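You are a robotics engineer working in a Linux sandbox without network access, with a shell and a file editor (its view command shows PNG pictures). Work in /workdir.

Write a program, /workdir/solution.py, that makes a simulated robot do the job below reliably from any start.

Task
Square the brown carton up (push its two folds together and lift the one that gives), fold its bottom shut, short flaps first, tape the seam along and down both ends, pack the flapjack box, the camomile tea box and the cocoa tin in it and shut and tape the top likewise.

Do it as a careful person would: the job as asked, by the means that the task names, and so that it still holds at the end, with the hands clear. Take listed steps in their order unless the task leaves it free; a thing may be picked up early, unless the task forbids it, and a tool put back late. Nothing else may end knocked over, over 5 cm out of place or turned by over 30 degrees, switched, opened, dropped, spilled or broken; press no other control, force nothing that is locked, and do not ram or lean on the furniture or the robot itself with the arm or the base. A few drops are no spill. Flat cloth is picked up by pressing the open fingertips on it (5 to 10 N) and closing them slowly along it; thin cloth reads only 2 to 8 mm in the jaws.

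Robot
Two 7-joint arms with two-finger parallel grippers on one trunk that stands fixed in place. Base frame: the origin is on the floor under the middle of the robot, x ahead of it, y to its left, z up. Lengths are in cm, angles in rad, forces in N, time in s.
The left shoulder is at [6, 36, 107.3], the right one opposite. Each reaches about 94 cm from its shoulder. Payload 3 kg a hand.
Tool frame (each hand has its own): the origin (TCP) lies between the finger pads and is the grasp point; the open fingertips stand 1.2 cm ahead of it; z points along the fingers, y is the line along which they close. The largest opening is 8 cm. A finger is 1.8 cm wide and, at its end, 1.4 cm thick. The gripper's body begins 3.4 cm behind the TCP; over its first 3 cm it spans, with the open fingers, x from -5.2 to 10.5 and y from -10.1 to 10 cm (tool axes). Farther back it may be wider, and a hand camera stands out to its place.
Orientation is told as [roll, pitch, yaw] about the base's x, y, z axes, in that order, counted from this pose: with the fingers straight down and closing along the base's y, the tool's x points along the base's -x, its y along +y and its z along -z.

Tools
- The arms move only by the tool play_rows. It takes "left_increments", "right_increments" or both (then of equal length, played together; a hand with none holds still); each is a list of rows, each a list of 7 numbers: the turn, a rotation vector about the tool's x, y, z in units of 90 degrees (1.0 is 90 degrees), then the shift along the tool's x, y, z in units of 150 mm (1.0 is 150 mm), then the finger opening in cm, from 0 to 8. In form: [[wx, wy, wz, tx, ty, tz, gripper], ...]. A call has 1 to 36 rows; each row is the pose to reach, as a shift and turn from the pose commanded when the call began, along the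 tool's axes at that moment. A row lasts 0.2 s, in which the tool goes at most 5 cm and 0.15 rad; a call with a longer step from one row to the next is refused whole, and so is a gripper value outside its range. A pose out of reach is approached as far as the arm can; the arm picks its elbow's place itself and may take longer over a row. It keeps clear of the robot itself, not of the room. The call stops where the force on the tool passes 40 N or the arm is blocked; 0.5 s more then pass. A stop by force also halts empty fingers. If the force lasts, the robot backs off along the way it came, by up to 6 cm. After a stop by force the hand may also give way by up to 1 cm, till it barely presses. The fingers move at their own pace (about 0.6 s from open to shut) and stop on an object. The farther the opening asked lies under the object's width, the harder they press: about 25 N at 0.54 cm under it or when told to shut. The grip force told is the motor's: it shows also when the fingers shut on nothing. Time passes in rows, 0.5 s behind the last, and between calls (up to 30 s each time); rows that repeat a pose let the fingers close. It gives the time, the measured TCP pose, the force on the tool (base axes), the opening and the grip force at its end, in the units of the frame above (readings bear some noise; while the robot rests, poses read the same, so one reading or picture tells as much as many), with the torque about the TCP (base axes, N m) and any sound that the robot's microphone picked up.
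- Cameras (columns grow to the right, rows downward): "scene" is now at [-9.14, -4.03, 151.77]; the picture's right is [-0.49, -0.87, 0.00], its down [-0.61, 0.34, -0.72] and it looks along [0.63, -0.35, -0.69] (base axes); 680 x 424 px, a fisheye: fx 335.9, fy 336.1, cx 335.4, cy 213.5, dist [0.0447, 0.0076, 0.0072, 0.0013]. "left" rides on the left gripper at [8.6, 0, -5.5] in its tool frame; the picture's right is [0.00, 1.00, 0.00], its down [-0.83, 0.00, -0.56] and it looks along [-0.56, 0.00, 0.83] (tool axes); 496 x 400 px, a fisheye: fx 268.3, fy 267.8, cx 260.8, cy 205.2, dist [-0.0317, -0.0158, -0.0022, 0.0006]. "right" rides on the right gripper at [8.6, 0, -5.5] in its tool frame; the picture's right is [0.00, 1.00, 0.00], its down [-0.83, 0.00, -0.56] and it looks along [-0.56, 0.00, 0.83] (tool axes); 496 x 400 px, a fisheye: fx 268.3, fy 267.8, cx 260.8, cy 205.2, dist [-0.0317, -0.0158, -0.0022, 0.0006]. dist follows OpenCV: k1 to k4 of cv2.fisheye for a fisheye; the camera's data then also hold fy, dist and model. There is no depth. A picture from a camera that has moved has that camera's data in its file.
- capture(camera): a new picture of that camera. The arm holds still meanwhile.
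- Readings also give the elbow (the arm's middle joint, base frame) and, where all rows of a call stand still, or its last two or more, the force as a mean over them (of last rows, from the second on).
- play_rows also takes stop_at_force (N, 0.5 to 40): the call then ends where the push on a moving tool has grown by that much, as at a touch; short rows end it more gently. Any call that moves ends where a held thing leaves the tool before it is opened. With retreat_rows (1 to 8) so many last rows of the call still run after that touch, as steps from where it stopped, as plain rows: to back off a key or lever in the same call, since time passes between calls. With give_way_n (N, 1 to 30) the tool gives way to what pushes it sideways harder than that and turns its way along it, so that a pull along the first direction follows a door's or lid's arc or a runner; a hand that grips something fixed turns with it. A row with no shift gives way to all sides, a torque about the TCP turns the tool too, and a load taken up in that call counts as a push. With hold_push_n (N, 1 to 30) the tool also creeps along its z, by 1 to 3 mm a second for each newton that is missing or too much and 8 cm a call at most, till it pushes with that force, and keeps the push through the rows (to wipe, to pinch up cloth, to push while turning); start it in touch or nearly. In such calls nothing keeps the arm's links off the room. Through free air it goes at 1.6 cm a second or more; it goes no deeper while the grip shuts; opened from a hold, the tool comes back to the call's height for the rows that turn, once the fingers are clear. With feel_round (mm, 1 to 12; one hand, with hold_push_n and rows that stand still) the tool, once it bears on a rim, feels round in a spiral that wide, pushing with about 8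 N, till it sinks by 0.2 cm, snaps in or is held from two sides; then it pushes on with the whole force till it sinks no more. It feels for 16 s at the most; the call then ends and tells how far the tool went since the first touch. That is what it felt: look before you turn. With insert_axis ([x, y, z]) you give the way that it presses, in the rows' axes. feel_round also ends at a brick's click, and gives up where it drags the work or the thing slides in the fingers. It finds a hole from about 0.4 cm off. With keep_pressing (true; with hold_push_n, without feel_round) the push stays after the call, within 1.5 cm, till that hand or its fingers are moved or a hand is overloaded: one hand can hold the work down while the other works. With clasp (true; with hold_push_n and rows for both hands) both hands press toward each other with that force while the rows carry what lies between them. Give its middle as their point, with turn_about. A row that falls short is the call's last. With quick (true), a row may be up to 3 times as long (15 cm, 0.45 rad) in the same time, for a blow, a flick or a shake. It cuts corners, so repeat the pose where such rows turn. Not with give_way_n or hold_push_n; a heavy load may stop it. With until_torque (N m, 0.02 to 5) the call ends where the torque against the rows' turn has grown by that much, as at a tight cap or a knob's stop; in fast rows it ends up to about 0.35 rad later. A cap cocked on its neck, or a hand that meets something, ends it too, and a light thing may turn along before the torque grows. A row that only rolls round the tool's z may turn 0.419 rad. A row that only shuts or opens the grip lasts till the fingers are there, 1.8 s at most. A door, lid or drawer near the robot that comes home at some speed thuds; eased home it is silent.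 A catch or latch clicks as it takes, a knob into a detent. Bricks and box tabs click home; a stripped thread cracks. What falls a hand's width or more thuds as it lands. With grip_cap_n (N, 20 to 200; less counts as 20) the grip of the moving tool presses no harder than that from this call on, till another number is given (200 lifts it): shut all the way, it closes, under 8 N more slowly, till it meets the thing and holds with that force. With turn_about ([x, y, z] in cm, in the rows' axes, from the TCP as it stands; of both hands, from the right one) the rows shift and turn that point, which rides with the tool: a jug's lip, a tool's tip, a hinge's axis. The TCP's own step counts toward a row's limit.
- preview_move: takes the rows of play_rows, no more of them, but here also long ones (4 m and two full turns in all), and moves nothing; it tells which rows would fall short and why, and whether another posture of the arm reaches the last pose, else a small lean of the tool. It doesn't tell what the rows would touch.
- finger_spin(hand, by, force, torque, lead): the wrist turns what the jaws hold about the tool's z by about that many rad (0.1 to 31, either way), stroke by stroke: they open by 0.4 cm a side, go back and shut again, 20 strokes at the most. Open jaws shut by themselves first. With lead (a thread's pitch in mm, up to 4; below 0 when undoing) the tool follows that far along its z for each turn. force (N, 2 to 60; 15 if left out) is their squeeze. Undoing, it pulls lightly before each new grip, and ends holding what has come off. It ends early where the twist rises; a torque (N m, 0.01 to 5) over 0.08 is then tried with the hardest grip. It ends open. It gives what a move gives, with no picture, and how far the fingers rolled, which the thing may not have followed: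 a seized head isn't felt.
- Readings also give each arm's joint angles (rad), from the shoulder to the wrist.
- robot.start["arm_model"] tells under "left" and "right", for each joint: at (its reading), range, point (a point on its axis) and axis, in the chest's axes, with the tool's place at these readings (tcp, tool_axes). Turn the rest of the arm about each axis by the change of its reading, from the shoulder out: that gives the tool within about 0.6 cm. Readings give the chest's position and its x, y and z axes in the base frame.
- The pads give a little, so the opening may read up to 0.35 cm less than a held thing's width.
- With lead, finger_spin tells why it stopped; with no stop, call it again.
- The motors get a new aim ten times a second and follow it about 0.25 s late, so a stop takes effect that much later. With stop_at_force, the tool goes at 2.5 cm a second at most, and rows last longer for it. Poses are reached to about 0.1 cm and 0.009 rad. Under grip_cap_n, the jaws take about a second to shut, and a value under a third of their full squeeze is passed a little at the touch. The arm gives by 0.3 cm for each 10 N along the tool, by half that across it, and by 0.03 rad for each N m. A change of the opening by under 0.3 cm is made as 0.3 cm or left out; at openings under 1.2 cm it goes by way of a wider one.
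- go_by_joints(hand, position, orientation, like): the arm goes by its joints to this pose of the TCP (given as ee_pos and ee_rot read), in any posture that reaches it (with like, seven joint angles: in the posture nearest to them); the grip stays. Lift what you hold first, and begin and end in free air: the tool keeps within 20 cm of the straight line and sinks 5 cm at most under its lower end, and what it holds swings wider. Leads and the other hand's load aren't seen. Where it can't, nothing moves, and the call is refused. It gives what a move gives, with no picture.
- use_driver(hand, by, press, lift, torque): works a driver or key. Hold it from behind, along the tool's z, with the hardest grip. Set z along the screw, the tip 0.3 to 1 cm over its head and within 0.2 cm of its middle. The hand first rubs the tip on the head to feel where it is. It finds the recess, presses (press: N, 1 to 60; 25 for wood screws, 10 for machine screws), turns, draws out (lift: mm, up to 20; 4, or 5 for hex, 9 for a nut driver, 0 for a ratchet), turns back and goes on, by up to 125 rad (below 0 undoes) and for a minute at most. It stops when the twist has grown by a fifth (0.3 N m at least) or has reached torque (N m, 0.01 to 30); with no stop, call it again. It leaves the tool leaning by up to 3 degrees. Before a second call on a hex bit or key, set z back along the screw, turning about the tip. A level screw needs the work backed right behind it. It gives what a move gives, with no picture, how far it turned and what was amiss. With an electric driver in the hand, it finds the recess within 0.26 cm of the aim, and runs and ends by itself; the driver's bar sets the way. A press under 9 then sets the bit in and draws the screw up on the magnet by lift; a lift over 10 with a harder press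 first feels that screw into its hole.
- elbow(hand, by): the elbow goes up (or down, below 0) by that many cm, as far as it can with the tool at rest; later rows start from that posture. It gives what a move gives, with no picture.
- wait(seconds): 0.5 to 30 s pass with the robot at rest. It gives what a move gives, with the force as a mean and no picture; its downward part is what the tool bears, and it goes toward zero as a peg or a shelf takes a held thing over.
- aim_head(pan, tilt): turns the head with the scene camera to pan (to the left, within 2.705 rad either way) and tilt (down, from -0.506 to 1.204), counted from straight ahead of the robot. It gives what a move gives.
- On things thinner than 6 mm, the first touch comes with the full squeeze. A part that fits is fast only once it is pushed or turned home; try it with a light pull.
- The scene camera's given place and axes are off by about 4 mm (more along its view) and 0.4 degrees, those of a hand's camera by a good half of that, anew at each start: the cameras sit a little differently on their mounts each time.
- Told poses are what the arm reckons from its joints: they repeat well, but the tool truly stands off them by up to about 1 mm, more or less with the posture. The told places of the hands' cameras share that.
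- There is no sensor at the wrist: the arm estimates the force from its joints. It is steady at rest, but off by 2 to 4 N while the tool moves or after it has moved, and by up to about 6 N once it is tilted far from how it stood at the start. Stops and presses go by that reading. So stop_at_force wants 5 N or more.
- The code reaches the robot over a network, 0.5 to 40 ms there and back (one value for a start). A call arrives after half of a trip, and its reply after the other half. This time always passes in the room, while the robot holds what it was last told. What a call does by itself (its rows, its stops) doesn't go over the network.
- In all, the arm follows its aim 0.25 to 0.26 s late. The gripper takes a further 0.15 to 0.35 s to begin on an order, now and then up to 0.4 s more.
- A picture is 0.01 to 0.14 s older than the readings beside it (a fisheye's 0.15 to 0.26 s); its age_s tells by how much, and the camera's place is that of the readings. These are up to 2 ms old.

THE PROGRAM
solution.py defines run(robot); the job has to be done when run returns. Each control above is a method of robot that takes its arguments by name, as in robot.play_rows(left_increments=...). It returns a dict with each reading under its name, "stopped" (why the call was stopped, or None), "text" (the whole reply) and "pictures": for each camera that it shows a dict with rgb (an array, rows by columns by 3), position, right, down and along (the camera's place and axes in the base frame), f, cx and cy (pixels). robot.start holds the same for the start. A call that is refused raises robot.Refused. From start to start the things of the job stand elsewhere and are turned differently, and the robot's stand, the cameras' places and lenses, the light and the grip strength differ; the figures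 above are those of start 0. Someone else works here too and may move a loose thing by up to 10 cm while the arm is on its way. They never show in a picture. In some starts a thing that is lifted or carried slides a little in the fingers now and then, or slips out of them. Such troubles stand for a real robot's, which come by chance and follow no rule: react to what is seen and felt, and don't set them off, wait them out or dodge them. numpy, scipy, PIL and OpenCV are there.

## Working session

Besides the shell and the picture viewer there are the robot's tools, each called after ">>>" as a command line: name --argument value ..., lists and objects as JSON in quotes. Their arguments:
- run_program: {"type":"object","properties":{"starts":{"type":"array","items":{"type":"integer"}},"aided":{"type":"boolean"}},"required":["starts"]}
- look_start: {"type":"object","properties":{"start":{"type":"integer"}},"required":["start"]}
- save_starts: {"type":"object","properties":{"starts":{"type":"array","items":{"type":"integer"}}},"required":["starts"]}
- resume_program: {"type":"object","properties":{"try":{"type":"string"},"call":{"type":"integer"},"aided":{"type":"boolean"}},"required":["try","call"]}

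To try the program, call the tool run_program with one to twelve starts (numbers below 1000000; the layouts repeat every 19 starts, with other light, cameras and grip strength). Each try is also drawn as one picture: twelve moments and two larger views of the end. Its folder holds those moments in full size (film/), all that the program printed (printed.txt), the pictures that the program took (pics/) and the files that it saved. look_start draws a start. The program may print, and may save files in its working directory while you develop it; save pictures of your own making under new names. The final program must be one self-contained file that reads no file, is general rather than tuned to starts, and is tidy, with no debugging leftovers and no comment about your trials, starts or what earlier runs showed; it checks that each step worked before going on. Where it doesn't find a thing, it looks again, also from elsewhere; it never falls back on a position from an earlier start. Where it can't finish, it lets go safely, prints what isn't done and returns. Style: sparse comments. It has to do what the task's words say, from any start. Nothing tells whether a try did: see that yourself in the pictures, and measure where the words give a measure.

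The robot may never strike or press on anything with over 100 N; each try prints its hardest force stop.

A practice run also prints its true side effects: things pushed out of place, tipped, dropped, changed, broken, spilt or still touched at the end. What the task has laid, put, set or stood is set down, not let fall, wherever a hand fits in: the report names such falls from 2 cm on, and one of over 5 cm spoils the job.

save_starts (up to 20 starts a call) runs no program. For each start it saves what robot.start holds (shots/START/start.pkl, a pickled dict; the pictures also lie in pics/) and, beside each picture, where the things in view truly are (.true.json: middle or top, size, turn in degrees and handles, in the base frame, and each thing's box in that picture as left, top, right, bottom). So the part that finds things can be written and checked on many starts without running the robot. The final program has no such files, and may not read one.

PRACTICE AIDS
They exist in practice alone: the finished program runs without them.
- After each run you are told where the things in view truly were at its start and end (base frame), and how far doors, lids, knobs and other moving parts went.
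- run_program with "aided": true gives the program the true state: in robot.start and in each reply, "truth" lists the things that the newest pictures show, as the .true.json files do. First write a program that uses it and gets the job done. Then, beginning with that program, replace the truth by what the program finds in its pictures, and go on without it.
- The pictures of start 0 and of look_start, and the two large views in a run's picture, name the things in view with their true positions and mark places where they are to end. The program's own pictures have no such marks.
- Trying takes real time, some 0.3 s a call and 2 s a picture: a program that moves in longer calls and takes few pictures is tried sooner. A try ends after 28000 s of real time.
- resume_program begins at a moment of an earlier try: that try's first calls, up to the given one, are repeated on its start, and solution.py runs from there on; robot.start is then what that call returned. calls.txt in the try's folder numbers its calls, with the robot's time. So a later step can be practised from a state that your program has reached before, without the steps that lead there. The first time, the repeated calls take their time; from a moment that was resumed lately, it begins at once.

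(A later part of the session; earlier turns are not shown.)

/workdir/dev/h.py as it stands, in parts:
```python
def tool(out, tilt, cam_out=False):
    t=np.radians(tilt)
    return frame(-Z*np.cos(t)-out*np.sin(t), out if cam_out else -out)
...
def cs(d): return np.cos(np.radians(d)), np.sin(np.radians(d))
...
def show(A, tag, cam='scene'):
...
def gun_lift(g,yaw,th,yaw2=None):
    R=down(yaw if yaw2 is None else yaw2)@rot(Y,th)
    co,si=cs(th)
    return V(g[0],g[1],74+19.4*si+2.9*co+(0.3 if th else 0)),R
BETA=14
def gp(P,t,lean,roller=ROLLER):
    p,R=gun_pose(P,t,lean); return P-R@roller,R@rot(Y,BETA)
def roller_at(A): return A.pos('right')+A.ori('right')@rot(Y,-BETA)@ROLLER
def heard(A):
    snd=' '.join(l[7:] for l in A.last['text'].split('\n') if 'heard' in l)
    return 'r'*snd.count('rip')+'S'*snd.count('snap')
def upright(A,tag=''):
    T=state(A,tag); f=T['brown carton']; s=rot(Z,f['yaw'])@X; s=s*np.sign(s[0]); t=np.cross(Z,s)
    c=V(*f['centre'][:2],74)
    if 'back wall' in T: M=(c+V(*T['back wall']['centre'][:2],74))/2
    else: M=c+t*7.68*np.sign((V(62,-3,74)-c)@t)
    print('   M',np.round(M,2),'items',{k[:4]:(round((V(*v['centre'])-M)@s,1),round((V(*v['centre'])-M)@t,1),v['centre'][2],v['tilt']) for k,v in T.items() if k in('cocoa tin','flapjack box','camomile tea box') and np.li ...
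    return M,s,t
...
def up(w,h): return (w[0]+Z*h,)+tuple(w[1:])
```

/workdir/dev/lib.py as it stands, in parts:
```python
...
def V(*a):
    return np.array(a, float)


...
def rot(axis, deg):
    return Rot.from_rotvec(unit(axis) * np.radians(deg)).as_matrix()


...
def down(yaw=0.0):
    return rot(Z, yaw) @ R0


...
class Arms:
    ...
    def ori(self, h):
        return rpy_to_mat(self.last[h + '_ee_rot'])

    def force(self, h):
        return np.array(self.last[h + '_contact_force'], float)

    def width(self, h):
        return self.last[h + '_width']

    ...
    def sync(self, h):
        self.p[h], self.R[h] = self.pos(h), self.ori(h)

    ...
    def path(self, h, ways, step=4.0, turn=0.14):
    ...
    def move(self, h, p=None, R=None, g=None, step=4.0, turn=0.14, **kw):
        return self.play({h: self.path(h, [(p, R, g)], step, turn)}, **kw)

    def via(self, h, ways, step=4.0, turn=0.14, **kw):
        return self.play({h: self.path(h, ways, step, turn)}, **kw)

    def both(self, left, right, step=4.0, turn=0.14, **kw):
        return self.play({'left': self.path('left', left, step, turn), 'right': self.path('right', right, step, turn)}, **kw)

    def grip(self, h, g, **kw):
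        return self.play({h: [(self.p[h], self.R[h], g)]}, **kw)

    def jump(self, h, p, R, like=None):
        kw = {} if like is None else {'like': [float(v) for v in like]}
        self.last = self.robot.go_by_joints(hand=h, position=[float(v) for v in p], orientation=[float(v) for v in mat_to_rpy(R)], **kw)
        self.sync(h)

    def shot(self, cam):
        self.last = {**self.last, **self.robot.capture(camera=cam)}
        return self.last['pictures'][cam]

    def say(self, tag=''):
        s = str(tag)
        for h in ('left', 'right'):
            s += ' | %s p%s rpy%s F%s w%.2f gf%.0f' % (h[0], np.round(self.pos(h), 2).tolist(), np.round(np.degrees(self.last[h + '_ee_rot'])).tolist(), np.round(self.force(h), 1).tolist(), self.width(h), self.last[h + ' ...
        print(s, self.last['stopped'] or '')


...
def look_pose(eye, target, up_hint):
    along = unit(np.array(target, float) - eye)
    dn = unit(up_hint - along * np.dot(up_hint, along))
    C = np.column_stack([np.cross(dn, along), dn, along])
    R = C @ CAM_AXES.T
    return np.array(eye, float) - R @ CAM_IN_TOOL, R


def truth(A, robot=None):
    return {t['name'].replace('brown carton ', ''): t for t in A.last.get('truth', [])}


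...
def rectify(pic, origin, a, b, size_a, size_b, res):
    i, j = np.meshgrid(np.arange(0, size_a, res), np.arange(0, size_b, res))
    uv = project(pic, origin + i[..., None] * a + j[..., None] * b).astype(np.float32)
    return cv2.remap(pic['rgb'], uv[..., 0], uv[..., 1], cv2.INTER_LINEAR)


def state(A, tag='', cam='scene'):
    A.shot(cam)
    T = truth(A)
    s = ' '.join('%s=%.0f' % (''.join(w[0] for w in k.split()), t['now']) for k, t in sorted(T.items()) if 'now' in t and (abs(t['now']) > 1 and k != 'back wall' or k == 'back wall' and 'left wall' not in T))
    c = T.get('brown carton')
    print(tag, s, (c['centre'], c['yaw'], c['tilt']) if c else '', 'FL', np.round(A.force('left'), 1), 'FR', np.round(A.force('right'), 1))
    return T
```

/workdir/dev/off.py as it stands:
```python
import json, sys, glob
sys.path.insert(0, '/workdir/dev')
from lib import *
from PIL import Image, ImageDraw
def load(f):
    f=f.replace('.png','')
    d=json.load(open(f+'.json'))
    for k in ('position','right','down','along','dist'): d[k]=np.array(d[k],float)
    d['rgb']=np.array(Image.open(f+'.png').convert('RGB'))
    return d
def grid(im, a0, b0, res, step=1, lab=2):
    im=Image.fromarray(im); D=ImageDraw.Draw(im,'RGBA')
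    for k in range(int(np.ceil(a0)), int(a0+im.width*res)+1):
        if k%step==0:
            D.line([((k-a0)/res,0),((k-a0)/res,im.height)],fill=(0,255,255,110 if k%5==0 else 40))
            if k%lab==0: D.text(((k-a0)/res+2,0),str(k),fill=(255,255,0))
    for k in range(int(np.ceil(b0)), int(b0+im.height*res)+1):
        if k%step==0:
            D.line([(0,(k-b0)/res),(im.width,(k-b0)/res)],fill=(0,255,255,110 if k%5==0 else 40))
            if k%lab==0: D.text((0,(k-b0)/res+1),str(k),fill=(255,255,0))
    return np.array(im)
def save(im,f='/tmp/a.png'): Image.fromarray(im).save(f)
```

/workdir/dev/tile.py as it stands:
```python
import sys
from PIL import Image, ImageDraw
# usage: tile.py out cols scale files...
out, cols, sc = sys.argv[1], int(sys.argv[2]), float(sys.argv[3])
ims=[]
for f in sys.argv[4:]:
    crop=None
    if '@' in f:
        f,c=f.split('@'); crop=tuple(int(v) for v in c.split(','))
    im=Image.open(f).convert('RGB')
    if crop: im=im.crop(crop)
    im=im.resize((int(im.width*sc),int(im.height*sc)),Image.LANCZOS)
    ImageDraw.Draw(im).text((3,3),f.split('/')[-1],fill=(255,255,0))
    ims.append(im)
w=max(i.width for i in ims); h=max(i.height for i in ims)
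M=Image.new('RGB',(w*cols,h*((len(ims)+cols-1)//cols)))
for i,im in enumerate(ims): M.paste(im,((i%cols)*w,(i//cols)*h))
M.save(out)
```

>>> resume_program --try "046_start1" --call 397 --aided true

```text
start 1: the program ran to its end; ended at 534 s after 21 calls; force stops 0; side effects: none; picture: runs/047_start1/film.png
truly, at the start (base frame, cm): brown carton middle [66.6, -15.1, 74.2], turned -87.0 degrees; flapjack box middle [71.8, 6.3, 76.1], turned 152.0 degrees; brown carton inside top [61.7, -15.3, 81.8], turned -87.0 degrees; camomile tea box middle [86.4, 13.5, 76.4], turned -152.0 degrees; cocoa tin middle [60.6, 16.3, 76.8], turned 78.0 degrees; brown carton back bottom flap middle [58.1, -30.5, 75.1], turned to 0.0 degrees (shut 90.0, open 0.0); brown carton back wall middle [67.5, -30.0, 75.1], turned to 178.0 degrees (shut 90.0, open 0.0); brown carton front bottom flap middle [57.3, -15.6, 74.2], turned to 0.0 degrees (shut 90.0, open 0.0); brown carton back top flap middle [76.8, -29.5, 75.1], turned to 0.0 degrees (shut 90.0, open 0.0); brown carton left bottom flap middle [57.5, -12.0, 74.8], turned to 0.0 degrees (shut 90.0, open 0.0); brown carton left wall middle [66.4, -11.5, 74.8], turned to 2.0 degrees (shut 90.0, open 0.0); brown carton front top flap middle [76.0, -14.5, 74.2], turned to 0.0 degrees (shut 90.0, open 0.0); brown carton left top flap middle [75.4, -11.0, 74.8], turned to 0.0 degrees (shut 90.0, open 0.0); red tape gun middle [81.9, -57.9, 76.9], turned 28.0 degrees
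truly, at the end (base frame, cm): brown carton middle [63.3, -12.9, 79.7], turned 150.0 degrees; flapjack box middle [67.1, -6.2, 76.4], turned 60.0 degrees; camomile tea box middle [66.9, -6.3, 80.9], turned 60.0 degrees; cocoa tin middle [60.5, -1.3, 77.5], turned 54.0 degrees; brown carton right top flap middle [60.2, -2.1, 86.8], turned to 61.0 degrees (shut 90.0, open 0.0); brown carton front top flap middle [61.7, -15.7, 87.3], turned to -59.0 degrees (shut 90.0, open 0.0); brown carton right wall middle [57.2, -0.5, 79.7], turned to 87.4 degrees (shut 90.0, open 0.0); brown carton back top flap middle [72.1, 3.5, 87.2], turned to -59.4 degrees (shut 90.0, open 0.0); brown carton left top flap middle [73.9, -10.3, 87.2], turned to 53.4 degrees (shut 90.0, open 0.0); brown carton back wall middle [70.5, 0.7, 79.7], turned to 92.6 degrees (shut 90.0, open 0.0); brown carton right bottom flap middle [60.6, -2.3, 74.5], turned to 89.7 degrees (shut 90.0, open 0.0); brown carton front bottom flap middle [65.2, -9.6, 74.2], turned to 90.0 degrees (shut 90.0, open 0.0); brown carton back bottom flap middle [68.6, -2.6, 74.2], turned to 90.0 degrees (shut 90.0, open 0.0); brown carton left wall middle [76.6, -11.7, 79.7], turned to 87.4 degrees (shut 90.0, open 0.0); brown carton left bottom flap middle [73.2, -10.0, 74.5], turned to 89.7 degrees (shut 90.0, open 0.0); red tape gun middle [67.0, -48.7, 76.9], turned -100.0 degrees
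truly, parts that move: brown carton back bottom flap turns from 90 (shut) to 0 (open) degrees: 0 at the start, 0 to 90.1 on the way, 90 at the end; brown carton back wall turns from 90 (shut) to 0 (open) degrees: 178 at the start, 92.6 to 178 on the way, 92.6 at the end; brown carton front bottom flap turns from 90 (shut) to 0 (open) degrees: 0 at the start, 0 to 90.1 on the way, 90 at the end; brown carton back top flap turns from 90 (shut) to 0 (open) degrees: 0 at the start, -59.7 to 0 on the way, -59.4 at the end; brown carton left bottom flap turns from 90 (shut) to 0 (open) degrees: 0 at the start, 0 to 89.8 on the way, 89.7 at the end; brown carton left wall turns from 90 (shut) to 0 (open) degrees: 2 at the start, 2 to 87.4 on the way, 87.4 at the end; brown carton front top flap turns from 90 (shut) to 0 (open) degrees: 0 at the start, -59.3 to 0 on the way, -59 at the end; brown carton left top flap turns from 90 (shut) to 0 (open) degrees: 0 at the start, 0 to 104.5 on the way, 53.4 at the end
, 0)}
SHORT left [ 73.4 -10.9  90.6] [72.3 -9.2 94.8] 0 ['n: row 3 (row 3: the arm is stretched; short by 2.5 cm and 0.0 rad)']
SHORT left [ 72.  -10.1  84.5] [72.3 -9.6 92.9] 0 ['n: row 4 (row 4: the arm is stretched; short by 0.7 cm and 0.0 rad)']
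125 bbf=90 btf=-59 fbf=90 ftf=-59 lbf=90 ltf=50 lw=87 rbf=90 rtf=61 rw=87 ([63.0, -12.7, 79.7], 150.0, 90) FL [-0.3 -0.4  1.2] FR [-0.2  1.8 -1.8]
SHORT left [ 73.4 -10.9  90.6] [ 72.3 -10.2  88.8] 0 ['n: row 13 (row 13: the arm is stretched; short by 0.5 cm and 0.0 rad)']
rest bbf=90 btf=-59 fbf=90 ftf=-59 lbf=90 ltf=67 lw=87 rbf=90 rtf=61 rw=87 ([63.4, -13.0, 79.7], 150.0, 90) FL [0.5 0.6 1.4] FR [ 0.5  1.4 -1.2]
   M [66.95 -6.15 74.  ] items {'flap': (np.float64(0.2), np.float64(0.1), 76.4, 0), 'camo': (np.float64(0.1), np.float64(-0.1), 80.9, 0), 'coco': (np.float64(-7.9), np.float64(1.0), 77.5, 0)}
SHORT left [ 75.  -11.8  86.6] [ 72.3 -10.2  88.8] 0 ['n: row 1 (row 1: the arm is stretched; short by 0.6 cm and 0.0 rad)']
85 bbf=90 btf=-59 fbf=90 ftf=-59 lbf=90 ltf=67 lw=87 rbf=90 rtf=61 rw=87 ([63.4, -13.0, 79.7], 150.0, 90) FL [0.6 1.9 2.5] FR [ 0.5  1.4 -1.2]
SHORT left [ 75.5 -11.1  85.6] [ 72.3 -10.1  88.5] 0 ['n: row 2 (row 2: the arm is stretched; short by 0.4 cm and 0.0 rad)']
crease bbf=90 btf=-59 fbf=90 ftf=-59 lbf=90 ltf=69 lw=87 rbf=90 rtf=61 rw=87 ([63.4, -13.0, 79.7], 150.0, 90) FL [-0.5 -0.8  1.5] FR [ 0.7  1.3 -1.4]
crease bbf=90 btf=-59 fbf=90 ftf=-59 lbf=90 ltf=69 lw=87 rbf=90 rtf=61 rw=87 ([63.4, -13.0, 79.7], 150.0, 90) FL [-0.5 -0.8  1.5] FR [ 0.7  1.3 -1.4]
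SHORT left [ 72.3 -10.1  95.5] [ 72.1 -10.   93.2] 0 ['n: row 2 (row 2: the arm is stretched; short by 2.4 cm and 0.0 rad)']
rest bbf=90 btf=-59 fbf=90 ftf=-59 lbf=90 ltf=53 lw=87 rbf=90 rtf=61 rw=87 ([63.4, -13.0, 79.7], 150.0, 90) FL [0.5 0.7 1.6] FR [ 0.7  1.5 -1.4]
   M [66.95 -6.15 74.  ] items {'flap': (np.float64(0.2), np.float64(0.1), 76.4, 0), 'camo': (np.float64(0.1), np.float64(-0.1), 80.9, 0), 'coco': (np.float64(-7.9), np.float64(1.0), 77.5, 0)}
105 bbf=90 btf=-59 fbf=90 ftf=-59 lbf=90 ltf=53 lw=87 rbf=90 rtf=97 rw=87 ([63.4, -13.0, 79.7], 150.0, 90) FL [0.6 0.2 3.8] FR [-1.   1.4  0.2]
rest bbf=90 btf=-59 fbf=90 ftf=-59 lbf=90 ltf=53 lw=87 rbf=90 rtf=61 rw=87 ([63.3, -12.9, 79.7], 150.0, 90) FL [-0.3 -0.3  0.3] FR [-0.6  1.7  0.3]
   M [66.9 -6.1 74. ] items {'flap': (np.float64(0.2), np.float64(0.0), 76.4, 0), 'camo': (np.float64(0.1), np.float64(-0.2), 80.9, 0), 'coco': (np.float64(-7.9), np.float64(1.0), 77.5, 0)}
```

```bash
cd /workdir
cat >> dev/h.py <<'EOF'
def heading(d): return np.degrees(np.arctan2(d[1],d[0]))
def fold_short(A,h,M,d,side,zh):
    R=down(heading(side)+180)@rot(Y,8); B=M+side*3.3; low=R@V(-0.9,0,1.2)
    def edge_(phi,dz):
        co,si=cs(phi); return B+d*(11-7.5*si+0.2*co)+Z*(zh-74+7.5*co+0.35*si-dz)-low,R,0.0
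    def face(phi,dz):
        co,si=cs(phi); e=1.4*np.clip((90-phi)/5,-1,1); r=4.5+e
        return B+d*(11-r*si+0.35*co+e)+Z*(zh-74+r*co+0.35*si-dz)-low,R,0.0
    A.via(h,[edge_(0,-7.5),edge_(0,-0.8)],step=3)
    A.via(h,[edge_(*w) for w in [(0,0.4),(8,0.5),(16,0.5),(25,0.4),(40,0.3),(55,0.2),(70,0.15),(82,0.1),(92,0.1)]],step=0.6); state(A,92)
    A.via(h,[edge_(75,0),edge_(55,0),edge_(40,-0.3),edge_(30,-1),face(30,-0.5)],step=1.5); state(A,'off')
    A.via(h,[face(p,0.15) for p in (40,55,70,85,95,108,122)],step=0.7); state(A,122)
    A.via(h,[face(p,0) for p in (105,95,85,70,55)]+[up(face(55,0),9)],step=1.5); state(A,'rest')
def long_push(M,d,phi,zh,r=6.3,dz=0.0):
    tilt=np.clip(phi,0,25); R=tool(d,tilt,True); co,si=cs(phi)
    if phi<0: P=d*(7.5-7.5*si+0.35*co)+Z*(7.5*co+0.35*si-7.5+r)
    else:
        e=np.clip((phi+tilt-85)/10,0,1)*1.8; r=r-e
        P=d*(7.5-r*si+0.35*co)+Z*(r*co+0.35*si)+R[:,0]*-e
    return M+P+Z*(zh-74-dz)-R@V(-0.9,0,1.2),R,0.0
def fold_long(A,M,s,zh,phi0):
    t=np.cross(Z,s)
    R=down(heading(t)+180)@rot(Y,8); p=M+t*3.3+Z*(zh-74)-R@V(-0.9,0,1.2)
    B=M+s*4.5; f=lambda phi,r=6.3,dz=0: long_push(B,-t,phi,zh,r,dz)
    a=f(phi0); a=(a[0]-t*2.0,)+a[1:]
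    A.both([(p+Z*12,R,8.0),(p+Z*5,)],[up((a[0]-t*3,)+a[1:],12),a],step=3)
    A.move('left',p-Z*0.15,step=0.7); state(A,'hold')
    for phi in np.arange(phi0,41,20):
        A.via('right',[f(phi-10,6.3,0.1),f(phi,6.3,0.2)] if phi>phi0 else [f(phi)],step=0.7); state(A,phi)
    A.via('left',[(p+Z*2,),(p+Z*13,),(p+Z*13+t*9-s*4,)],step=2); state(A,'left up')
    A.via('right',[f(phi,6.3,0.3) for phi in (50,60,70,80,90)],step=0.7); state(A,90)
    B=M-s*4.5; g=lambda phi,r=6.3,dz=0: long_push(B,t,phi,zh,r,dz)
    a=g(phi0); a=(a[0]+t*2.0,)+a[1:]
    A.via('left',[(V(*a[0][:2],zh+14),a[1],0.0),a],step=3)
    for phi in np.arange(phi0,91,30):
        A.via('left',[g(q,6.3,0.2) for q in (phi-20,phi-10,phi) if q>=phi0],step=0.7); state(A,phi)
    R=down(heading(s))@rot(Y,-40); p=M-s*7.5+Z*(zh+0.35-74)-R@V(0.9,0,1.2)
    A.via('left',[g(70),g(50),up(g(35),2),(p+Z*8,R,5.0)],step=2); state(A,'regrip')
    A.via('left',[(p+Z*5.5,),(p+Z*3,None,3.5),(p+Z*1,None,2.5),(p-Z*0.7,)],step=0.6); state(A,'held')
    A.via('right',[(A.p['right']+Z*3,),(A.p['right']+Z*10-t*15,)],step=2)
EOF
cat > dev/e22.py <<'EOF'
def run(robot):
    A = Arms(robot)
    M,s,t=upright(A)
    fold_short(A,'right',M,s,-t,84.95); A.move('right',A.p['right']-t*15+Z*6); M,s,t=upright(A)
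    fold_short(A,'left',M,-s,t,84.95); A.move('left',A.p['left']+t*12+Z*6); M,s,t=upright(A)
    fold_long(A,M,s,85.3,-60); upright(A,'end')
EOF
cat dev/lib.py dev/h.py dev/e22.py > solution.py; sed -n '366,378p' runs/046_start1/calls.txt | tr '\n' ';'
```

```text
366 473.6 s play_rows;367 475.7 s play_rows;368 476.9 s play_rows;369 477.8 s play_rows;370 480.1 s play_rows;371 480.2 s capture;372 482.6 s play_rows;373 482.6 s capture;374 485.4 s play_rows;375 491.5 s play_rows;376 491.6 s capture;377 492.9 s play_rows;378 492.9 s capture;
```

>>> resume_program --try "046_start1" --call 373 --aided true

```text
start 1: the program ran to its end; ended at 566 s after 61 calls; force stops 1, the hardest at 40 N; side effects: welcome carton back top is still touched; welcome carton front top is still touched; welcome tea was dropped, not set down; camomile tea box was let fall 7 cm into its place; picture: runs/048_start1/film.png
truly, at the start (base frame, cm): brown carton middle [66.6, -15.1, 74.2], turned -87.0 degrees; flapjack box middle [71.8, 6.3, 76.1], turned 152.0 degrees; brown carton inside top [61.7, -15.3, 81.8], turned -87.0 degrees; camomile tea box middle [86.4, 13.5, 76.4], turned -152.0 degrees; cocoa tin middle [60.6, 16.3, 76.8], turned 78.0 degrees; brown carton back bottom flap middle [58.1, -30.5, 75.1], turned to 0.0 degrees (shut 90.0, open 0.0); brown carton back wall middle [67.5, -30.0, 75.1], turned to 178.0 degrees (shut 90.0, open 0.0); brown carton front bottom flap middle [57.3, -15.6, 74.2], turned to 0.0 degrees (shut 90.0, open 0.0); brown carton back top flap middle [76.8, -29.5, 75.1], turned to 0.0 degrees (shut 90.0, open 0.0); brown carton left bottom flap middle [57.5, -12.0, 74.8], turned to 0.0 degrees (shut 90.0, open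 0.0); brown carton left wall middle [66.4, -11.5, 74.8], turned to 2.0 degrees (shut 90.0, open 0.0); brown carton front top flap middle [76.0, -14.5, 74.2], turned to 0.0 degrees (shut 90.0, open 0.0); brown carton left top flap middle [75.4, -11.0, 74.8], turned to 0.0 degrees (shut 90.0, open 0.0); red tape gun middle [81.9, -57.9, 76.9], turned 28.0 degrees
truly, at the end (base frame, cm): brown carton middle [60.3, -9.6, 79.7], turned 149.0 degrees; flapjack box middle [71.0, 38.1, 76.1], turned 175.0 degrees; camomile tea box middle [65.5, -1.9, 76.7], turned 61.0 degrees; cocoa tin middle [58.2, 1.6, 77.5], turned 53.0 degrees; brown carton right top flap middle [57.7, 1.0, 84.9], turned to 90.0 degrees (shut 90.0, open 0.0); brown carton right wall middle [54.3, 2.9, 79.7], turned to 87.4 degrees (shut 90.0, open 0.0); brown carton front top flap middle [62.2, -6.4, 85.3], turned to 90.3 degrees (shut 90.0, open 0.0); brown carton back top flap middle [65.6, 0.6, 85.3], turned to 90.2 degrees (shut 90.0, open 0.0); brown carton back wall middle [67.6, 3.9, 79.7], turned to 92.6 degrees (shut 90.0, open 0.0); brown carton front bottom flap middle [62.2, -6.4, 74.2], turned to 90.0 degrees (shut 90.0, open 0.0); brown carton left top flap middle [70.2, -6.8, 84.9], turned to 90.0 degrees (shut 90.0, open 0.0); brown carton left bottom flap middle [70.2, -6.8, 74.5], turned to 89.7 degrees (shut 90.0, open 0.0); brown carton left wall middle [73.5, -8.6, 79.7], turned to 87.4 degrees (shut 90.0, open 0.0); red tape gun middle [67.0, -48.7, 76.9], turned -100.0 degrees
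truly, parts that move: brown carton back bottom flap turns from 90 (shut) to 0 (open) degrees: 0 at the start, 0 to 90.1 on the way, 90 at the end; brown carton back wall turns from 90 (shut) to 0 (open) degrees: 178 at the start, 92.6 to 178 on the way, 92.6 at the end; brown carton front bottom flap turns from 90 (shut) to 0 (open) degrees: 0 at the start, 0 to 90.1 on the way, 90 at the end; brown carton back top flap turns from 90 (shut) to 0 (open) degrees: 0 at the start, -59.7 to 90.2 on the way, 90.2 at the end; brown carton left bottom flap turns from 90 (shut) to 0 (open) degrees: 0 at the start, 0 to 89.8 on the way, 89.7 at the end; brown carton left wall turns from 90 (shut) to 0 (open) degrees: 2 at the start, 2 to 87.4 on the way, 87.4 at the end; brown carton front top flap turns from 90 (shut) to 0 (open) degrees: 0 at the start, -59.3 to 90.3 on the way, 90.3 at the end; brown carton left top flap turns from 90 (shut) to 0 (open) degrees: 0 at the start, 0 to 111.9 on the way, 90 at the end
59.9, -10.8, 79.7], 151.0, 90) FL [-0.9  2.3  4.7] FR [-1.   0.3  1.5]
-40 bbf=90 btf=-59 fbf=90 ftf=-40 lbf=90 ltf=90 lw=87 rbf=90 rtf=89 rw=87 ([59.9, -10.8, 79.7], 151.0, 90) FL [-0.7  2.5  4.6] FR [ 0.  -0.6  1.3]
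-20 bbf=90 btf=-59 fbf=90 ftf=-21 lbf=90 ltf=90 lw=87 rbf=90 rtf=89 rw=87 ([60.0, -10.8, 79.8], 152.0, 90) FL [-0.1  2.2  3.7] FR [-1.7 -0.3 -0.7]
0 bbf=90 btf=-59 fbf=90 ftf=-2 lbf=90 ltf=90 lw=87 rbf=90 rtf=89 rw=87 ([60.0, -10.7, 79.8], 152.0, 90) FL [-0.5  1.9  3.9] FR [-1.8 -0.3  1.1]
20 bbf=90 btf=-59 fbf=90 ftf=16 lbf=90 ltf=90 lw=87 rbf=90 rtf=89 rw=87 ([60.3, -10.7, 79.7], 153.0, 90) FL [1.  2.6 3.9] FR [-0.7 -0.1 -1.1]
40 bbf=90 btf=-59 fbf=90 ftf=38 lbf=90 ltf=90 lw=87 rbf=90 rtf=89 rw=87 ([60.3, -10.7, 79.7], 153.0, 90) FL [1.3 1.9 3.5] FR [-3.   0.1  0.4]
left up bbf=90 btf=-59 fbf=90 ftf=36 lbf=90 ltf=88 lw=87 rbf=90 rtf=82 rw=87 ([60.4, -10.6, 79.8], 153.0, 90) FL [0.1 0.  0. ] FR [-2.4 -0.9  0.6]
90 bbf=90 btf=-59 fbf=90 ftf=88 lbf=90 ltf=90 lw=87 rbf=90 rtf=89 rw=87 ([60.4, -10.6, 79.7], 153.0, 90) FL [0.2 1.6 0.9] FR [-1.7  1.6  8.1]
-60 bbf=90 btf=-59 fbf=90 ftf=89 lbf=90 ltf=90 lw=87 rbf=90 rtf=90 rw=87 ([60.4, -10.7, 79.7], 153.0, 90) FL [0.9 8.3 4.7] FR [-0.8 -1.2  7. ]
-30 bbf=90 btf=-28 fbf=90 ftf=89 lbf=90 ltf=90 lw=87 rbf=90 rtf=90 rw=87 ([60.5, -10.7, 79.7], 153.0, 90) FL [0.6 1.6 0.4] FR [-0.6 -1.6  6.4]
0 bbf=90 btf=1 fbf=90 ftf=89 lbf=90 ltf=90 lw=87 rbf=90 rtf=90 rw=87 ([60.5, -10.7, 79.7], 154.0, 90) FL [ 1.2  2.1 -0.4] FR [-1.2 -0.9  6.5]
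30 bbf=90 btf=32 fbf=90 ftf=89 lbf=90 ltf=90 lw=87 rbf=90 rtf=90 rw=87 ([60.5, -10.7, 79.7], 154.0, 90) FL [1.5 1.7 1.8] FR [-1.1 -0.4  6.3]
60 bbf=90 btf=60 fbf=90 ftf=89 lbf=90 ltf=90 lw=87 rbf=90 rtf=90 rw=87 ([60.4, -10.8, 79.7], 155.0, 90) FL [2.9 3.8 3.9] FR [-2.2 -1.4  6.1]
90 bbf=90 btf=88 fbf=90 ftf=90 lbf=90 ltf=90 lw=87 rbf=90 rtf=90 rw=87 ([60.4, -10.8, 79.7], 155.0, 90) FL [2.  5.2 6.8] FR [-2.1 -1.6  6.1]
regrip bbf=90 btf=30 fbf=90 ftf=89 lbf=90 ltf=90 lw=87 rbf=90 rtf=90 rw=87 ([60.5, -10.8, 79.7], 155.0, 90) FL [-2.8  3.   0.9] FR [0.  0.3 6.3]
held bbf=90 btf=90 fbf=90 ftf=90 lbf=90 ltf=90 lw=87 rbf=90 rtf=90 rw=87 ([60.3, -9.6, 79.7], 149.0, 90) FL [-3.7  2.2 13.6] FR [0.4 3.  4.5]
end bbf=90 btf=90 fbf=90 ftf=90 lbf=90 ltf=90 lw=87 rbf=90 rtf=90 rw=87 ([60.3, -9.6, 79.7], 149.0, 90) FL [-3.8  2.4 13.1] FR [0.8 3.2 0.8]
   M [63.95 -2.85 74.  ] items {'camo': (np.float64(0.8), np.float64(1.6), 76.7, 0), 'coco': (np.float64(-7.2), np.float64(0.9), 77.5, 0)}
```

```bash
cd /workdir && cut -c1-170 runs/048_start1/printed.txt | head -16; grep -n -i "stop" runs/048_start1/calls.txt | head; tail -3 runs/048_start1/calls.txt
```

```text
 bbf=90 btf=-60 fbf=90 ftf=-59 lw=87 rbf=90 rtf=1 rw=87 ([59.2, -10.4, 79.7], 151.0, 90) FL [ 0.   0.7 -0.4] FR [ 0.4  0.6 -0.7]
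   M [62.65 -3.55 74.  ] items {'camo': (np.float64(0.9), np.float64(1.7), 76.8, 0), 'coco': (np.float64(-7.2), np.float64(0.9), 77.5, 0)}
92 bbf=90 btf=-59 fbf=90 ftf=-59 lbf=90 ltf=90 lw=87 rbf=90 rtf=1 rw=87 ([59.3, -10.3, 79.7], 151.0, 90) FL [-1.  -0.3  0.1] FR [-0.3 -0.6  3.6]
off bbf=90 btf=-59 fbf=90 ftf=-59 lbf=90 ltf=45 lw=87 rbf=90 rtf=1 rw=87 ([59.3, -10.3, 79.7], 151.0, 90) FL [-0.9  0.8  0. ] FR [-0.2  0.2 -0.2]
122 bbf=90 btf=-59 fbf=90 ftf=-59 lbf=90 ltf=112 lw=87 rbf=90 rtf=1 rw=87 ([59.2, -10.1, 79.7], 151.0, 90) FL [-0.6  0.4  0.1] FR [-0.2  2.5  6.1]
rest bbf=90 btf=-59 fbf=90 ftf=-59 lbf=90 ltf=56 lw=87 rbf=90 rtf=1 rw=87 ([59.2, -10.1, 79.7], 151.0, 90) FL [-0.4  0.6  0.1] FR [-1.   1.9  1.4]
 bbf=90 btf=-59 fbf=90 ftf=-59 lbf=90 ltf=56 lw=87 rbf=90 rtf=1 rw=87 ([59.2, -10.1, 79.7], 151.0, 90) FL [0.1 0.2 0. ] FR [-0.9  2.5 -0.2]
   M [62.6  -3.25 74.  ] items {'camo': (np.float64(0.9), np.float64(1.7), 76.8, 0), 'coco': (np.float64(-7.2), np.float64(0.9), 77.5, 0)}
92 bbf=90 btf=-59 fbf=90 ftf=-59 lbf=90 ltf=56 lw=87 rbf=90 rtf=91 rw=87 ([59.2, -10.3, 79.7], 152.0, 90) FL [-1.2  1.7  4. ] FR [-0.8  3.1  0.3]
off bbf=90 btf=-59 fbf=90 ftf=-59 lbf=90 ltf=56 lw=87 rbf=90 rtf=46 rw=87 ([59.2, -10.3, 79.7], 152.0, 90) FL [ 0.1  0.9 -0.2] FR [-2.   2.4  0.5]
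122 bbf=90 btf=-59 fbf=90 ftf=-59 lbf=90 ltf=56 lw=87 rbf=90 rtf=115 rw=87 ([59.3, -10.6, 79.7], 152.0, 90) FL [ 2.5 -0.1  6.1] FR [-2.   2.5 -0.3]
rest bbf=90 btf=-59 fbf=90 ftf=-59 lbf=90 ltf=56 lw=87 rbf=90 rtf=90 rw=87 ([59.3, -10.5, 79.7], 152.0, 90) FL [ 0.6 -0.2  0.6] FR [-1.4  2.4 -0.4]
 bbf=90 btf=-59 fbf=90 ftf=-59 lbf=90 ltf=56 lw=87 rbf=90 rtf=58 rw=87 ([59.3, -10.5, 79.7], 152.0, 90) FL [ 0.1 -1.2  0.8] FR [-1.   1.6 -0.6]
   M [62.65 -3.6  74.  ] items {'camo': (np.float64(0.9), np.float64(1.7), 76.8, 0), 'coco': (np.float64(-7.2), np.float64(0.9), 77.5, 0)}
hold bbf=90 btf=-59 fbf=90 ftf=-59 lbf=90 ltf=89 lw=87 rbf=90 rtf=88 rw=87 ([59.9, -10.8, 79.7], 151.0, 90) FL [-1.  2.  6.] FR [-0.7  1.8 -0.1]
-60 bbf=90 btf=-59 fbf=90 ftf=-59 lbf=90 ltf=90 lw=87 rbf=90 rtf=89 rw=87 ([59.9, -10.8, 79.7], 151.0, 90) FL [-0.9  2.3  4.7] FR [-1.   0.3  1.5]
432 563.2 s capture
433 565.9 s play_rows
434 565.9 s capture
```

```bash
cd /workdir
cat >> dev/h.py <<'EOF'
def gun_up(A,g,yaw):
    R=down(yaw)@rot(Y,BETA)
    A.jump('right',g+Z*12,R,like=[-0.25,0.7,0,1.6,0,0.9,0.8])
    A.via('right',[(g+Z*5,None,6.0),(g,)],step=2); A.grip('right',0.0)
    A.via('right',[(p,R@rot(Y,BETA)) for p,R in [gun_lift(g,yaw,th) for th in (5,15,25,35,45,55)]],step=2,turn=0.1); show(A,'raised','right')
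def gun_down(A,r):
    low=[(p,R@rot(Y,BETA)) for p,R in [gun_lift(r,-100,th) for th in (55,45,35,25,15,5,0)]]
    A.via('right',[(low[0][0]+Z*5,low[0][1]),low[0]],step=3,turn=0.1)
    A.via('right',low[1:],step=2,turn=0.1); A.grip('right',6.0); show(A,'down')
    A.move('right',A.p['right']+Z*20)
def tape(A,M,s,top,far):
    t=np.cross(Z,s)
    def G(x,z,l,step=0.5,**kw):
        held=A.p['left'],A.R['left']
        st=A.move('right',*gp(M+s*x+Z*(top-74+z),t,l),step=step,turn=0.06 if step<1 else 0.12,**kw)
        F=A.force('right'); T=rot(Y,BETA)@A.ori('right').T@np.array(A.last['right_torque'])
        q=roller_at(A)-M
        print('%.1f %.1f %d:'%(x,z,l),'F%.0f,%.0f T%.2f w%.2f q%.2f,%.2f L%.0f,%.0f %s'%(F@s,F[2],T[2],A.width('right'),q@s,q[2]+74-top,A.force('left')@s,A.force('left')[2],heard(A)),'stop' if st else '')
        if st: A.sync('left'); A.move('left',*held)
        return q@s,q[2]+74-top
    P=M+s*15+Z*(top-74-1); q,Rg=gp(P,t,-30)
    A.via('right',[(q-t*22+Z*3,gp(P,t,0)[1]),(q-t*10,Rg),(q,)],step=3,turn=0.1); show(A,'ready','right')
    if A.width('right')<1: return False
    G(14,*far[0],2)
    x,z=G(11.8,*far[0],0.1,stop_at_force=5)
    w=x-1.2; x-=0.35
    for z,l in far: G(x,z,l)
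    for a,l in ((30,-58),(60,-28),(90,0)): G(w+0.88*cs(a)[0],0.88*cs(a)[1]+0.05,l)
    z=0.93
    G(7,z,2); G(3,z,2); show(A,'mid')
    A.via('left',[(A.p['left']+Z*2.5,),(A.p['left']+Z*6-s*3+t*6,)],step=1)
    R=tool(t,50,True); q=M+t*6.3+Z*(top-74)-R@V(0.9,0,1.2)
    A.via('left',[(q+Z*5+t*6,R,4.0),(q+Z*0.5,)]); A.move('left',q-Z*0.6,step=0.3)
    G(-4,z,2,.8); G(-10.5,z,2,.8); G(-12.3,z,2); G(-13.3,z,20,1); G(-13.5,-0.3,82,1)
    x,_=G(-11.8,-0.3,82,0.1,stop_at_force=5); x+=0.35
    G(x,-0.3,82); G(x,-2,82); G(x,-4,82); G(x,-5.5,82)
    for l in (60,45,38,32,26):
        G(x,-5.5,l)
        if 'S' in heard(A): break
    G(x-3,-5.5,36,1); G(x-5,2,10,2)
    A.both([(A.p['left']+Z*8+t*6,)],[(A.p['right']-t*18+s*14,)],step=3)
    return True
EOF
cat > dev/e23.py <<'EOF'
def run(robot):
    A = Arms(robot); A.g['left']=2.5
    M,s,t=upright(A); T=truth(A)
    A.move('left',A.p['left']-Z*0.6,step=0.3); A.say()
    gun=T['red tape gun']; u=rot(Z,gun['yaw'])@X; g=V(*gun['centre'])-4.2*u-1.5*np.cross(Z,u)
    gun_up(A,g,gun['yaw'])
    if not tape(A,M,s,85.55,[(-4.6,-66),(-3.6,-70),(-2.4,-75),(-1,-79),(-0.1,-81)]): return
    gun_down(A,g); M,s,t=upright(A)
    A.jump('right',*look_pose(M+s*24-t*12+Z*22,M+s*8+Z*9,Z)); A.shot('right')
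    A.jump('left',*look_pose(M-s*22+t*10+Z*24,M-s*8+Z*9,Z)); A.shot('left')
EOF
cat dev/lib.py dev/h.py dev/e23.py > solution.py
```

```text
(no output)
```

>>> resume_program --try "048_start1" --call 434 --aided true

```text
start 1: the program ran to its end; ended at 677 s after 55 calls; force stops 0; side effects: welcome tea was dropped, not set down; camomile tea box was let fall 7 cm into its place; picture: runs/049_start1/film.png
truly, at the start (base frame, cm): brown carton middle [66.6, -15.1, 74.2], turned -87.0 degrees; flapjack box middle [71.8, 6.3, 76.1], turned 152.0 degrees; brown carton inside top [61.7, -15.3, 81.8], turned -87.0 degrees; camomile tea box middle [86.4, 13.5, 76.4], turned -152.0 degrees; cocoa tin middle [60.6, 16.3, 76.8], turned 78.0 degrees; brown carton back bottom flap middle [58.1, -30.5, 75.1], turned to 0.0 degrees (shut 90.0, open 0.0); brown carton back wall middle [67.5, -30.0, 75.1], turned to 178.0 degrees (shut 90.0, open 0.0); brown carton front bottom flap middle [57.3, -15.6, 74.2], turned to 0.0 degrees (shut 90.0, open 0.0); brown carton back top flap middle [76.8, -29.5, 75.1], turned to 0.0 degrees (shut 90.0, open 0.0); brown carton left bottom flap middle [57.5, -12.0, 74.8], turned to 0.0 degrees (shut 90.0, open 0.0); brown carton left wall middle [66.4, -11.5, 74.8], turned to 2.0 degrees (shut 90.0, open 0.0); brown carton front top flap middle [76.0, -14.5, 74.2], turned to 0.0 degrees (shut 90.0, open 0.0); brown carton left top flap middle [75.4, -11.0, 74.8], turned to 0.0 degrees (shut 90.0, open 0.0); red tape gun middle [81.9, -57.9, 76.9], turned 28.0 degrees
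truly, at the end (base frame, cm): brown carton middle [61.3, -10.3, 79.7], turned 150.0 degrees; flapjack box middle [71.0, 38.1, 76.1], turned 175.0 degrees; brown carton right top flap middle [58.5, 0.4, 84.9], turned to 89.9 degrees (shut 90.0, open 0.0); brown carton left top flap middle [71.1, -7.2, 84.9], turned to 89.9 degrees (shut 90.0, open 0.0); brown carton right wall middle [55.1, 2.1, 79.7], turned to 87.4 degrees (shut 90.0, open 0.0); brown carton left wall middle [74.5, -9.0, 79.7], turned to 87.4 degrees (shut 90.0, open 0.0); brown carton back top flap middle [66.4, 0.1, 85.3], turned to 90.2 degrees (shut 90.0, open 0.0); brown carton front top flap middle [63.2, -6.9, 85.3], turned to 90.2 degrees (shut 90.0, open 0.0); brown carton back wall middle [68.3, 3.4, 79.7], turned to 92.6 degrees (shut 90.0, open 0.0); red tape gun middle [65.3, -34.3, 76.7], turned -157.0 degrees; carton leaflet middle [105.5, -16.2, 87.3], turned -94.0 degrees
truly, parts that move: brown carton back bottom flap turns from 90 (shut) to 0 (open) degrees: 0 at the start, 0 to 90.1 on the way, 90 at the end; brown carton back wall turns from 90 (shut) to 0 (open) degrees: 178 at the start, 92.6 to 178 on the way, 92.6 at the end; brown carton front bottom flap turns from 90 (shut) to 0 (open) degrees: 0 at the start, 0 to 90.1 on the way, 90 at the end; brown carton back top flap turns from 90 (shut) to 0 (open) degrees: 0 at the start, -59.5 to 90.3 on the way, 90.2 at the end; brown carton left bottom flap turns from 90 (shut) to 0 (open) degrees: 0 at the start, 0 to 89.8 on the way, 89.7 at the end; brown carton left wall turns from 90 (shut) to 0 (open) degrees: 2 at the start, 2 to 87.4 on the way, 87.4 at the end; brown carton front top flap turns from 90 (shut) to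 0 (open) degrees: 0 at the start, -59.1 to 90.3 on the way, 90.2 at the end; brown carton left top flap turns from 90 (shut) to 0 (open) degrees: 0 at the start, 0 to 111.9 on the way, 89.9 at the end
-4.2] FL[-4.   3.6 25.4] T[ 0.05  0.2  -0.  ] w2.20 c[-4.1  1.8 -1. ] piv -13.5 tw 10.9 btf=90 fbf=90 ftf=90 ([60.3, -9.6, 79.7], 149.0)  
ready FR[-1.7 -4.  -1.8] FL[-4.4  3.  26.2] T[ 0.11 -0.33 -0.06] w2.20 c[-4.1  1.7 -0.9] piv -13.1 tw 11.0 btf=90 fbf=90 ftf=90 ([60.3, -9.6, 79.7], 149.0)  
14.0 -4.6 -66: F0,2 T0.01 w2.20 q14.08,-4.76 L-5,26  
11.8 -4.6 -66: F-1,-1 T-0.05 w2.20 q12.62,-4.83 L-5,6 r stop
12.3 -4.6 -66: F7,-2 T-0.36 w2.20 q12.59,-4.75 L-8,21  
12.3 -3.6 -70: F6,-2 T-0.43 w2.20 q12.54,-3.81 L-8,20  
12.3 -2.4 -75: F7,4 T-0.25 w2.24 q12.57,-2.36 L-7,20 r 
12.3 -1.0 -79: F6,2 T-0.40 w2.24 q12.61,-1.03 L-9,20 r 
12.3 -0.1 -81: F9,-1 T-0.31 w2.24 q12.59,-0.30 L-9,20  
12.2 0.5 -58: F0,-3 T-0.08 w2.24 q12.18,0.52 L-8,20  
11.9 0.8 -28: F-1,-3 T0.10 w2.20 q11.79,1.04 L-8,20  
11.4 0.9 0: F1,-0 T0.12 w2.20 q11.22,1.11 L-8,20 r 
7.0 0.9 2: F-2,4 T0.26 w2.20 q6.77,1.25 L-8,19 r 
3.0 0.9 2: F0,5 T0.19 w2.20 q2.83,1.25 L-8,19 r 
mid FR[-1.3 -3.   5.3] FL[-4.7  7.4 19.3] T[ 0.11 -0.42  0.23] w2.20 c[-4.1  1.8 -1. ] piv -13.5 tw 11.0 btf=90 fbf=90 ftf=90 ([60.2, -9.7, 79.7], 149.0)  ['heard: rip']
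-4.0 0.9 2: F1,2 T0.11 w2.20 q-4.17,1.26 L-1,17 r 
-10.5 0.9 2: F-1,-0 T0.18 w2.20 q-10.50,1.29 L-2,16 r 
-12.3 0.9 2: F-2,-2 T0.09 w2.20 q-12.33,1.31 L-2,16  
-13.3 0.9 20: F0,-1 T0.18 w2.20 q-13.36,1.37 L-1,16  
-13.5 -0.3 82: F0,-0 T0.16 w2.36 q-13.55,0.11 L-2,15 r 
-11.8 -0.3 82: F-1,-1 T0.29 w2.36 q-12.33,0.05 L-2,2 r stop
-12.0 -0.3 82: F-6,-0 T0.56 w2.36 q-12.31,-0.40 L-2,14  
-12.0 -2.0 82: F-3,0 T0.42 w2.36 q-12.18,-2.10 L-2,14 r 
-12.0 -4.0 82: F-4,-1 T0.49 w2.36 q-12.18,-4.12 L-2,14 r 
-12.0 -5.5 82: F-4,-1 T0.50 w2.36 q-12.18,-5.56 L-2,14 rS 
-12.0 -5.5 60: F-2,-3 T0.23 w2.36 q-11.87,-5.36 L-2,14  
-12.0 -5.5 45: F0,-2 T0.21 w2.36 q-11.88,-5.36 L-2,14  
-12.0 -5.5 38: F-1,2 T0.35 w2.36 q-12.06,-5.42 L-2,14  
-12.0 -5.5 32: F-7,4 T0.64 w2.36 q-12.40,-5.38 L-2,14  
-12.0 -5.5 26: F-7,4 T0.64 w2.36 q-12.45,-5.36 L-0,14  
-15.0 -5.5 36: F1,-1 T0.23 w2.32 q-14.91,-5.49 L-2,14  
-17.0 2.0 10: F-1,0 T0.27 w2.20 q-16.81,2.06 L-1,13 S 
down FR[-1.5  0.1  0. ] FL[-0.7  2.4  1.6] T[-0.17  0.01 -0.05] w6.04 c[ 9.4 -2.7  2.5] piv -23.2 tw -68.5 btf=90 fbf=90 ftf=90 ([61.3, -10.3, 79.7], 150.0)  
 btf=90 fbf=90 ftf=90 lbf=90 ltf=90 lw=87 rtf=90 rw=87 ([61.3, -10.3, 79.7], 150.0, 90) FL [-2.2  3.1 -1.3] FR [ 0.4  0.1 -1.6]
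   M [64.8  -3.45 74.  ] items {'camo': (np.float64(0.9), np.float64(1.7), 76.8, 0), 'coco': (np.float64(-7.3), np.float64(0.8), 77.5, 0)}
```

```bash
cd /workdir && ls runs/049_start1/pics | grep png | tr '\n' ' '; P=runs/049_start1/pics; python3 dev/tile.py /tmp/a.png 3 0.9 $(ls $P/*right.png) $(ls $P/*left.png | tail -1) $(ls $P/*scene.png | tail -2 | head -1)@150,60,646,424 runs/049_start1/film/$(ls runs/049_start1/film | tail -1)@150,60,646,424; sed -n '474,490p' runs/049_start1/calls.txt | tr '\n' ';'
```

```text
502_scene.png 503_scene.png 509_right.png 511_right.png 526_scene.png 553_scene.png 555_scene.png 557_right.png 559_left.png 474 650.6 s play_rows;475 651.9 s play_rows;476 653.2 s play_rows;477 655.2 s play_rows;478 656.9 s play_rows;479 659.1 s play_rows;480 661.0 s play_rows;481 665.7 s play_rows;482 667.8 s play_rows;483 667.8 s capture;484 669.4 s play_rows;485 669.4 s capture;486 674.3 s go_by_joints;487 674.3 s capture;488 676.8 s go_by_joints;489 676.8 s capture;
```

View /tmp/a.png

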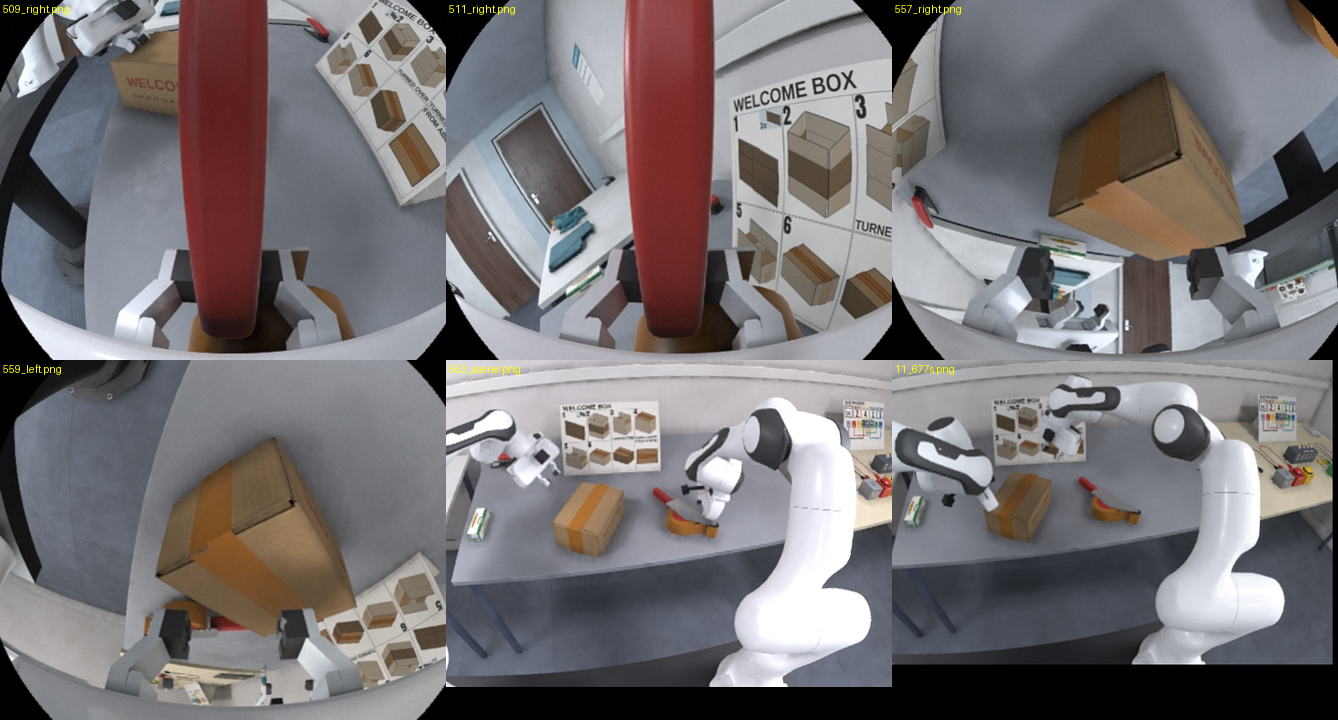

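```bash
cd /workdir && cat > /tmp/r.py <<'EOF'
import sys; sys.path.insert(0,'/workdir/dev')
from off import *
M=V(64.8,-3.45,74); s=rot(Z,-30)@X; t=np.cross(Z,s)
P='runs/049_start1/pics/'
a=rectify(load(P+'557_right'),M+s*11.35-t*9+Z*12.5,t,-Z,18,13,0.04)
b=rectify(load(P+'559_left'),M-s*11.35+t*9+Z*12.5,-t,-Z,18,13,0.04)
c=rectify(load(P+'559_left'),M-s*13+t*6.5+Z*11.6,s,-t,18,13,0.04)
save(np.hstack([grid(a,-9,-0.9,0.04),grid(b,-9,-0.9,0.04),grid(c,-13,-6.5,0.04)]))
EOF
python3 /tmp/r.py
```

```text
(no output)
```

View /tmp/a.png

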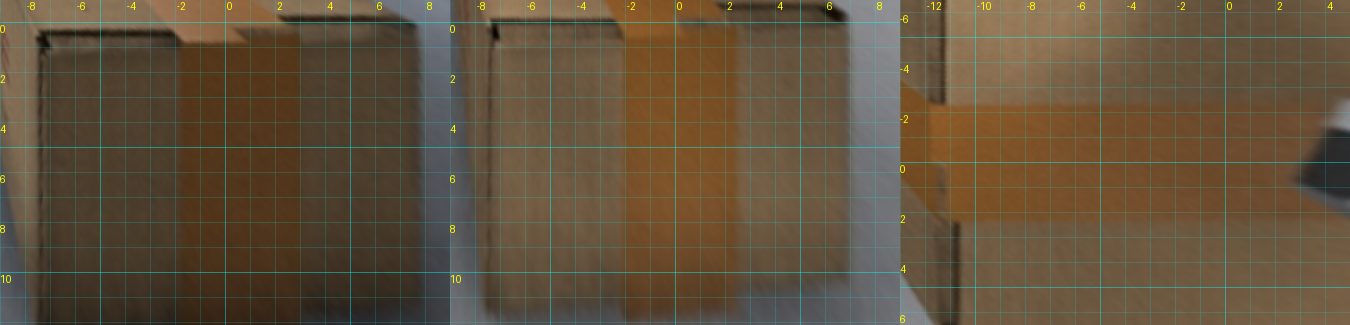

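```bash
cd /workdir
cat > /tmp/r.py <<'EOF'
import sys; sys.path.insert(0,'/workdir/dev')
from off import *
ims=[]
for n in range(19):
    f=glob.glob('shots/%d/pics/*scene.png'%n)[0]; p=load(f)
    im=rectify(p,V(125,60,74),-Y,-X,165,90,0.5).copy()
    T=json.load(open(f.replace('.png','.true.json')))['things']
    im=Image.fromarray(im); D=ImageDraw.Draw(im,'RGBA')
    for x in (50,75,100): D.line([(0,(125-x)*2),(330,(125-x)*2)],fill=(0,255,255,90))
    for y in (40,0,-40,-80): D.line([((60-y)*2,0),((60-y)*2,180)],fill=(0,255,255,90))
    D.text((2,2),str(n),fill=(255,255,0)); ims.append(np.array(im))
ims.append(ims[0]*0)
save(np.vstack([np.hstack(ims[i:i+4]) for i in range(0,20,4)]))
EOF
python3 /tmp/r.py
```

```text
(no output)
```

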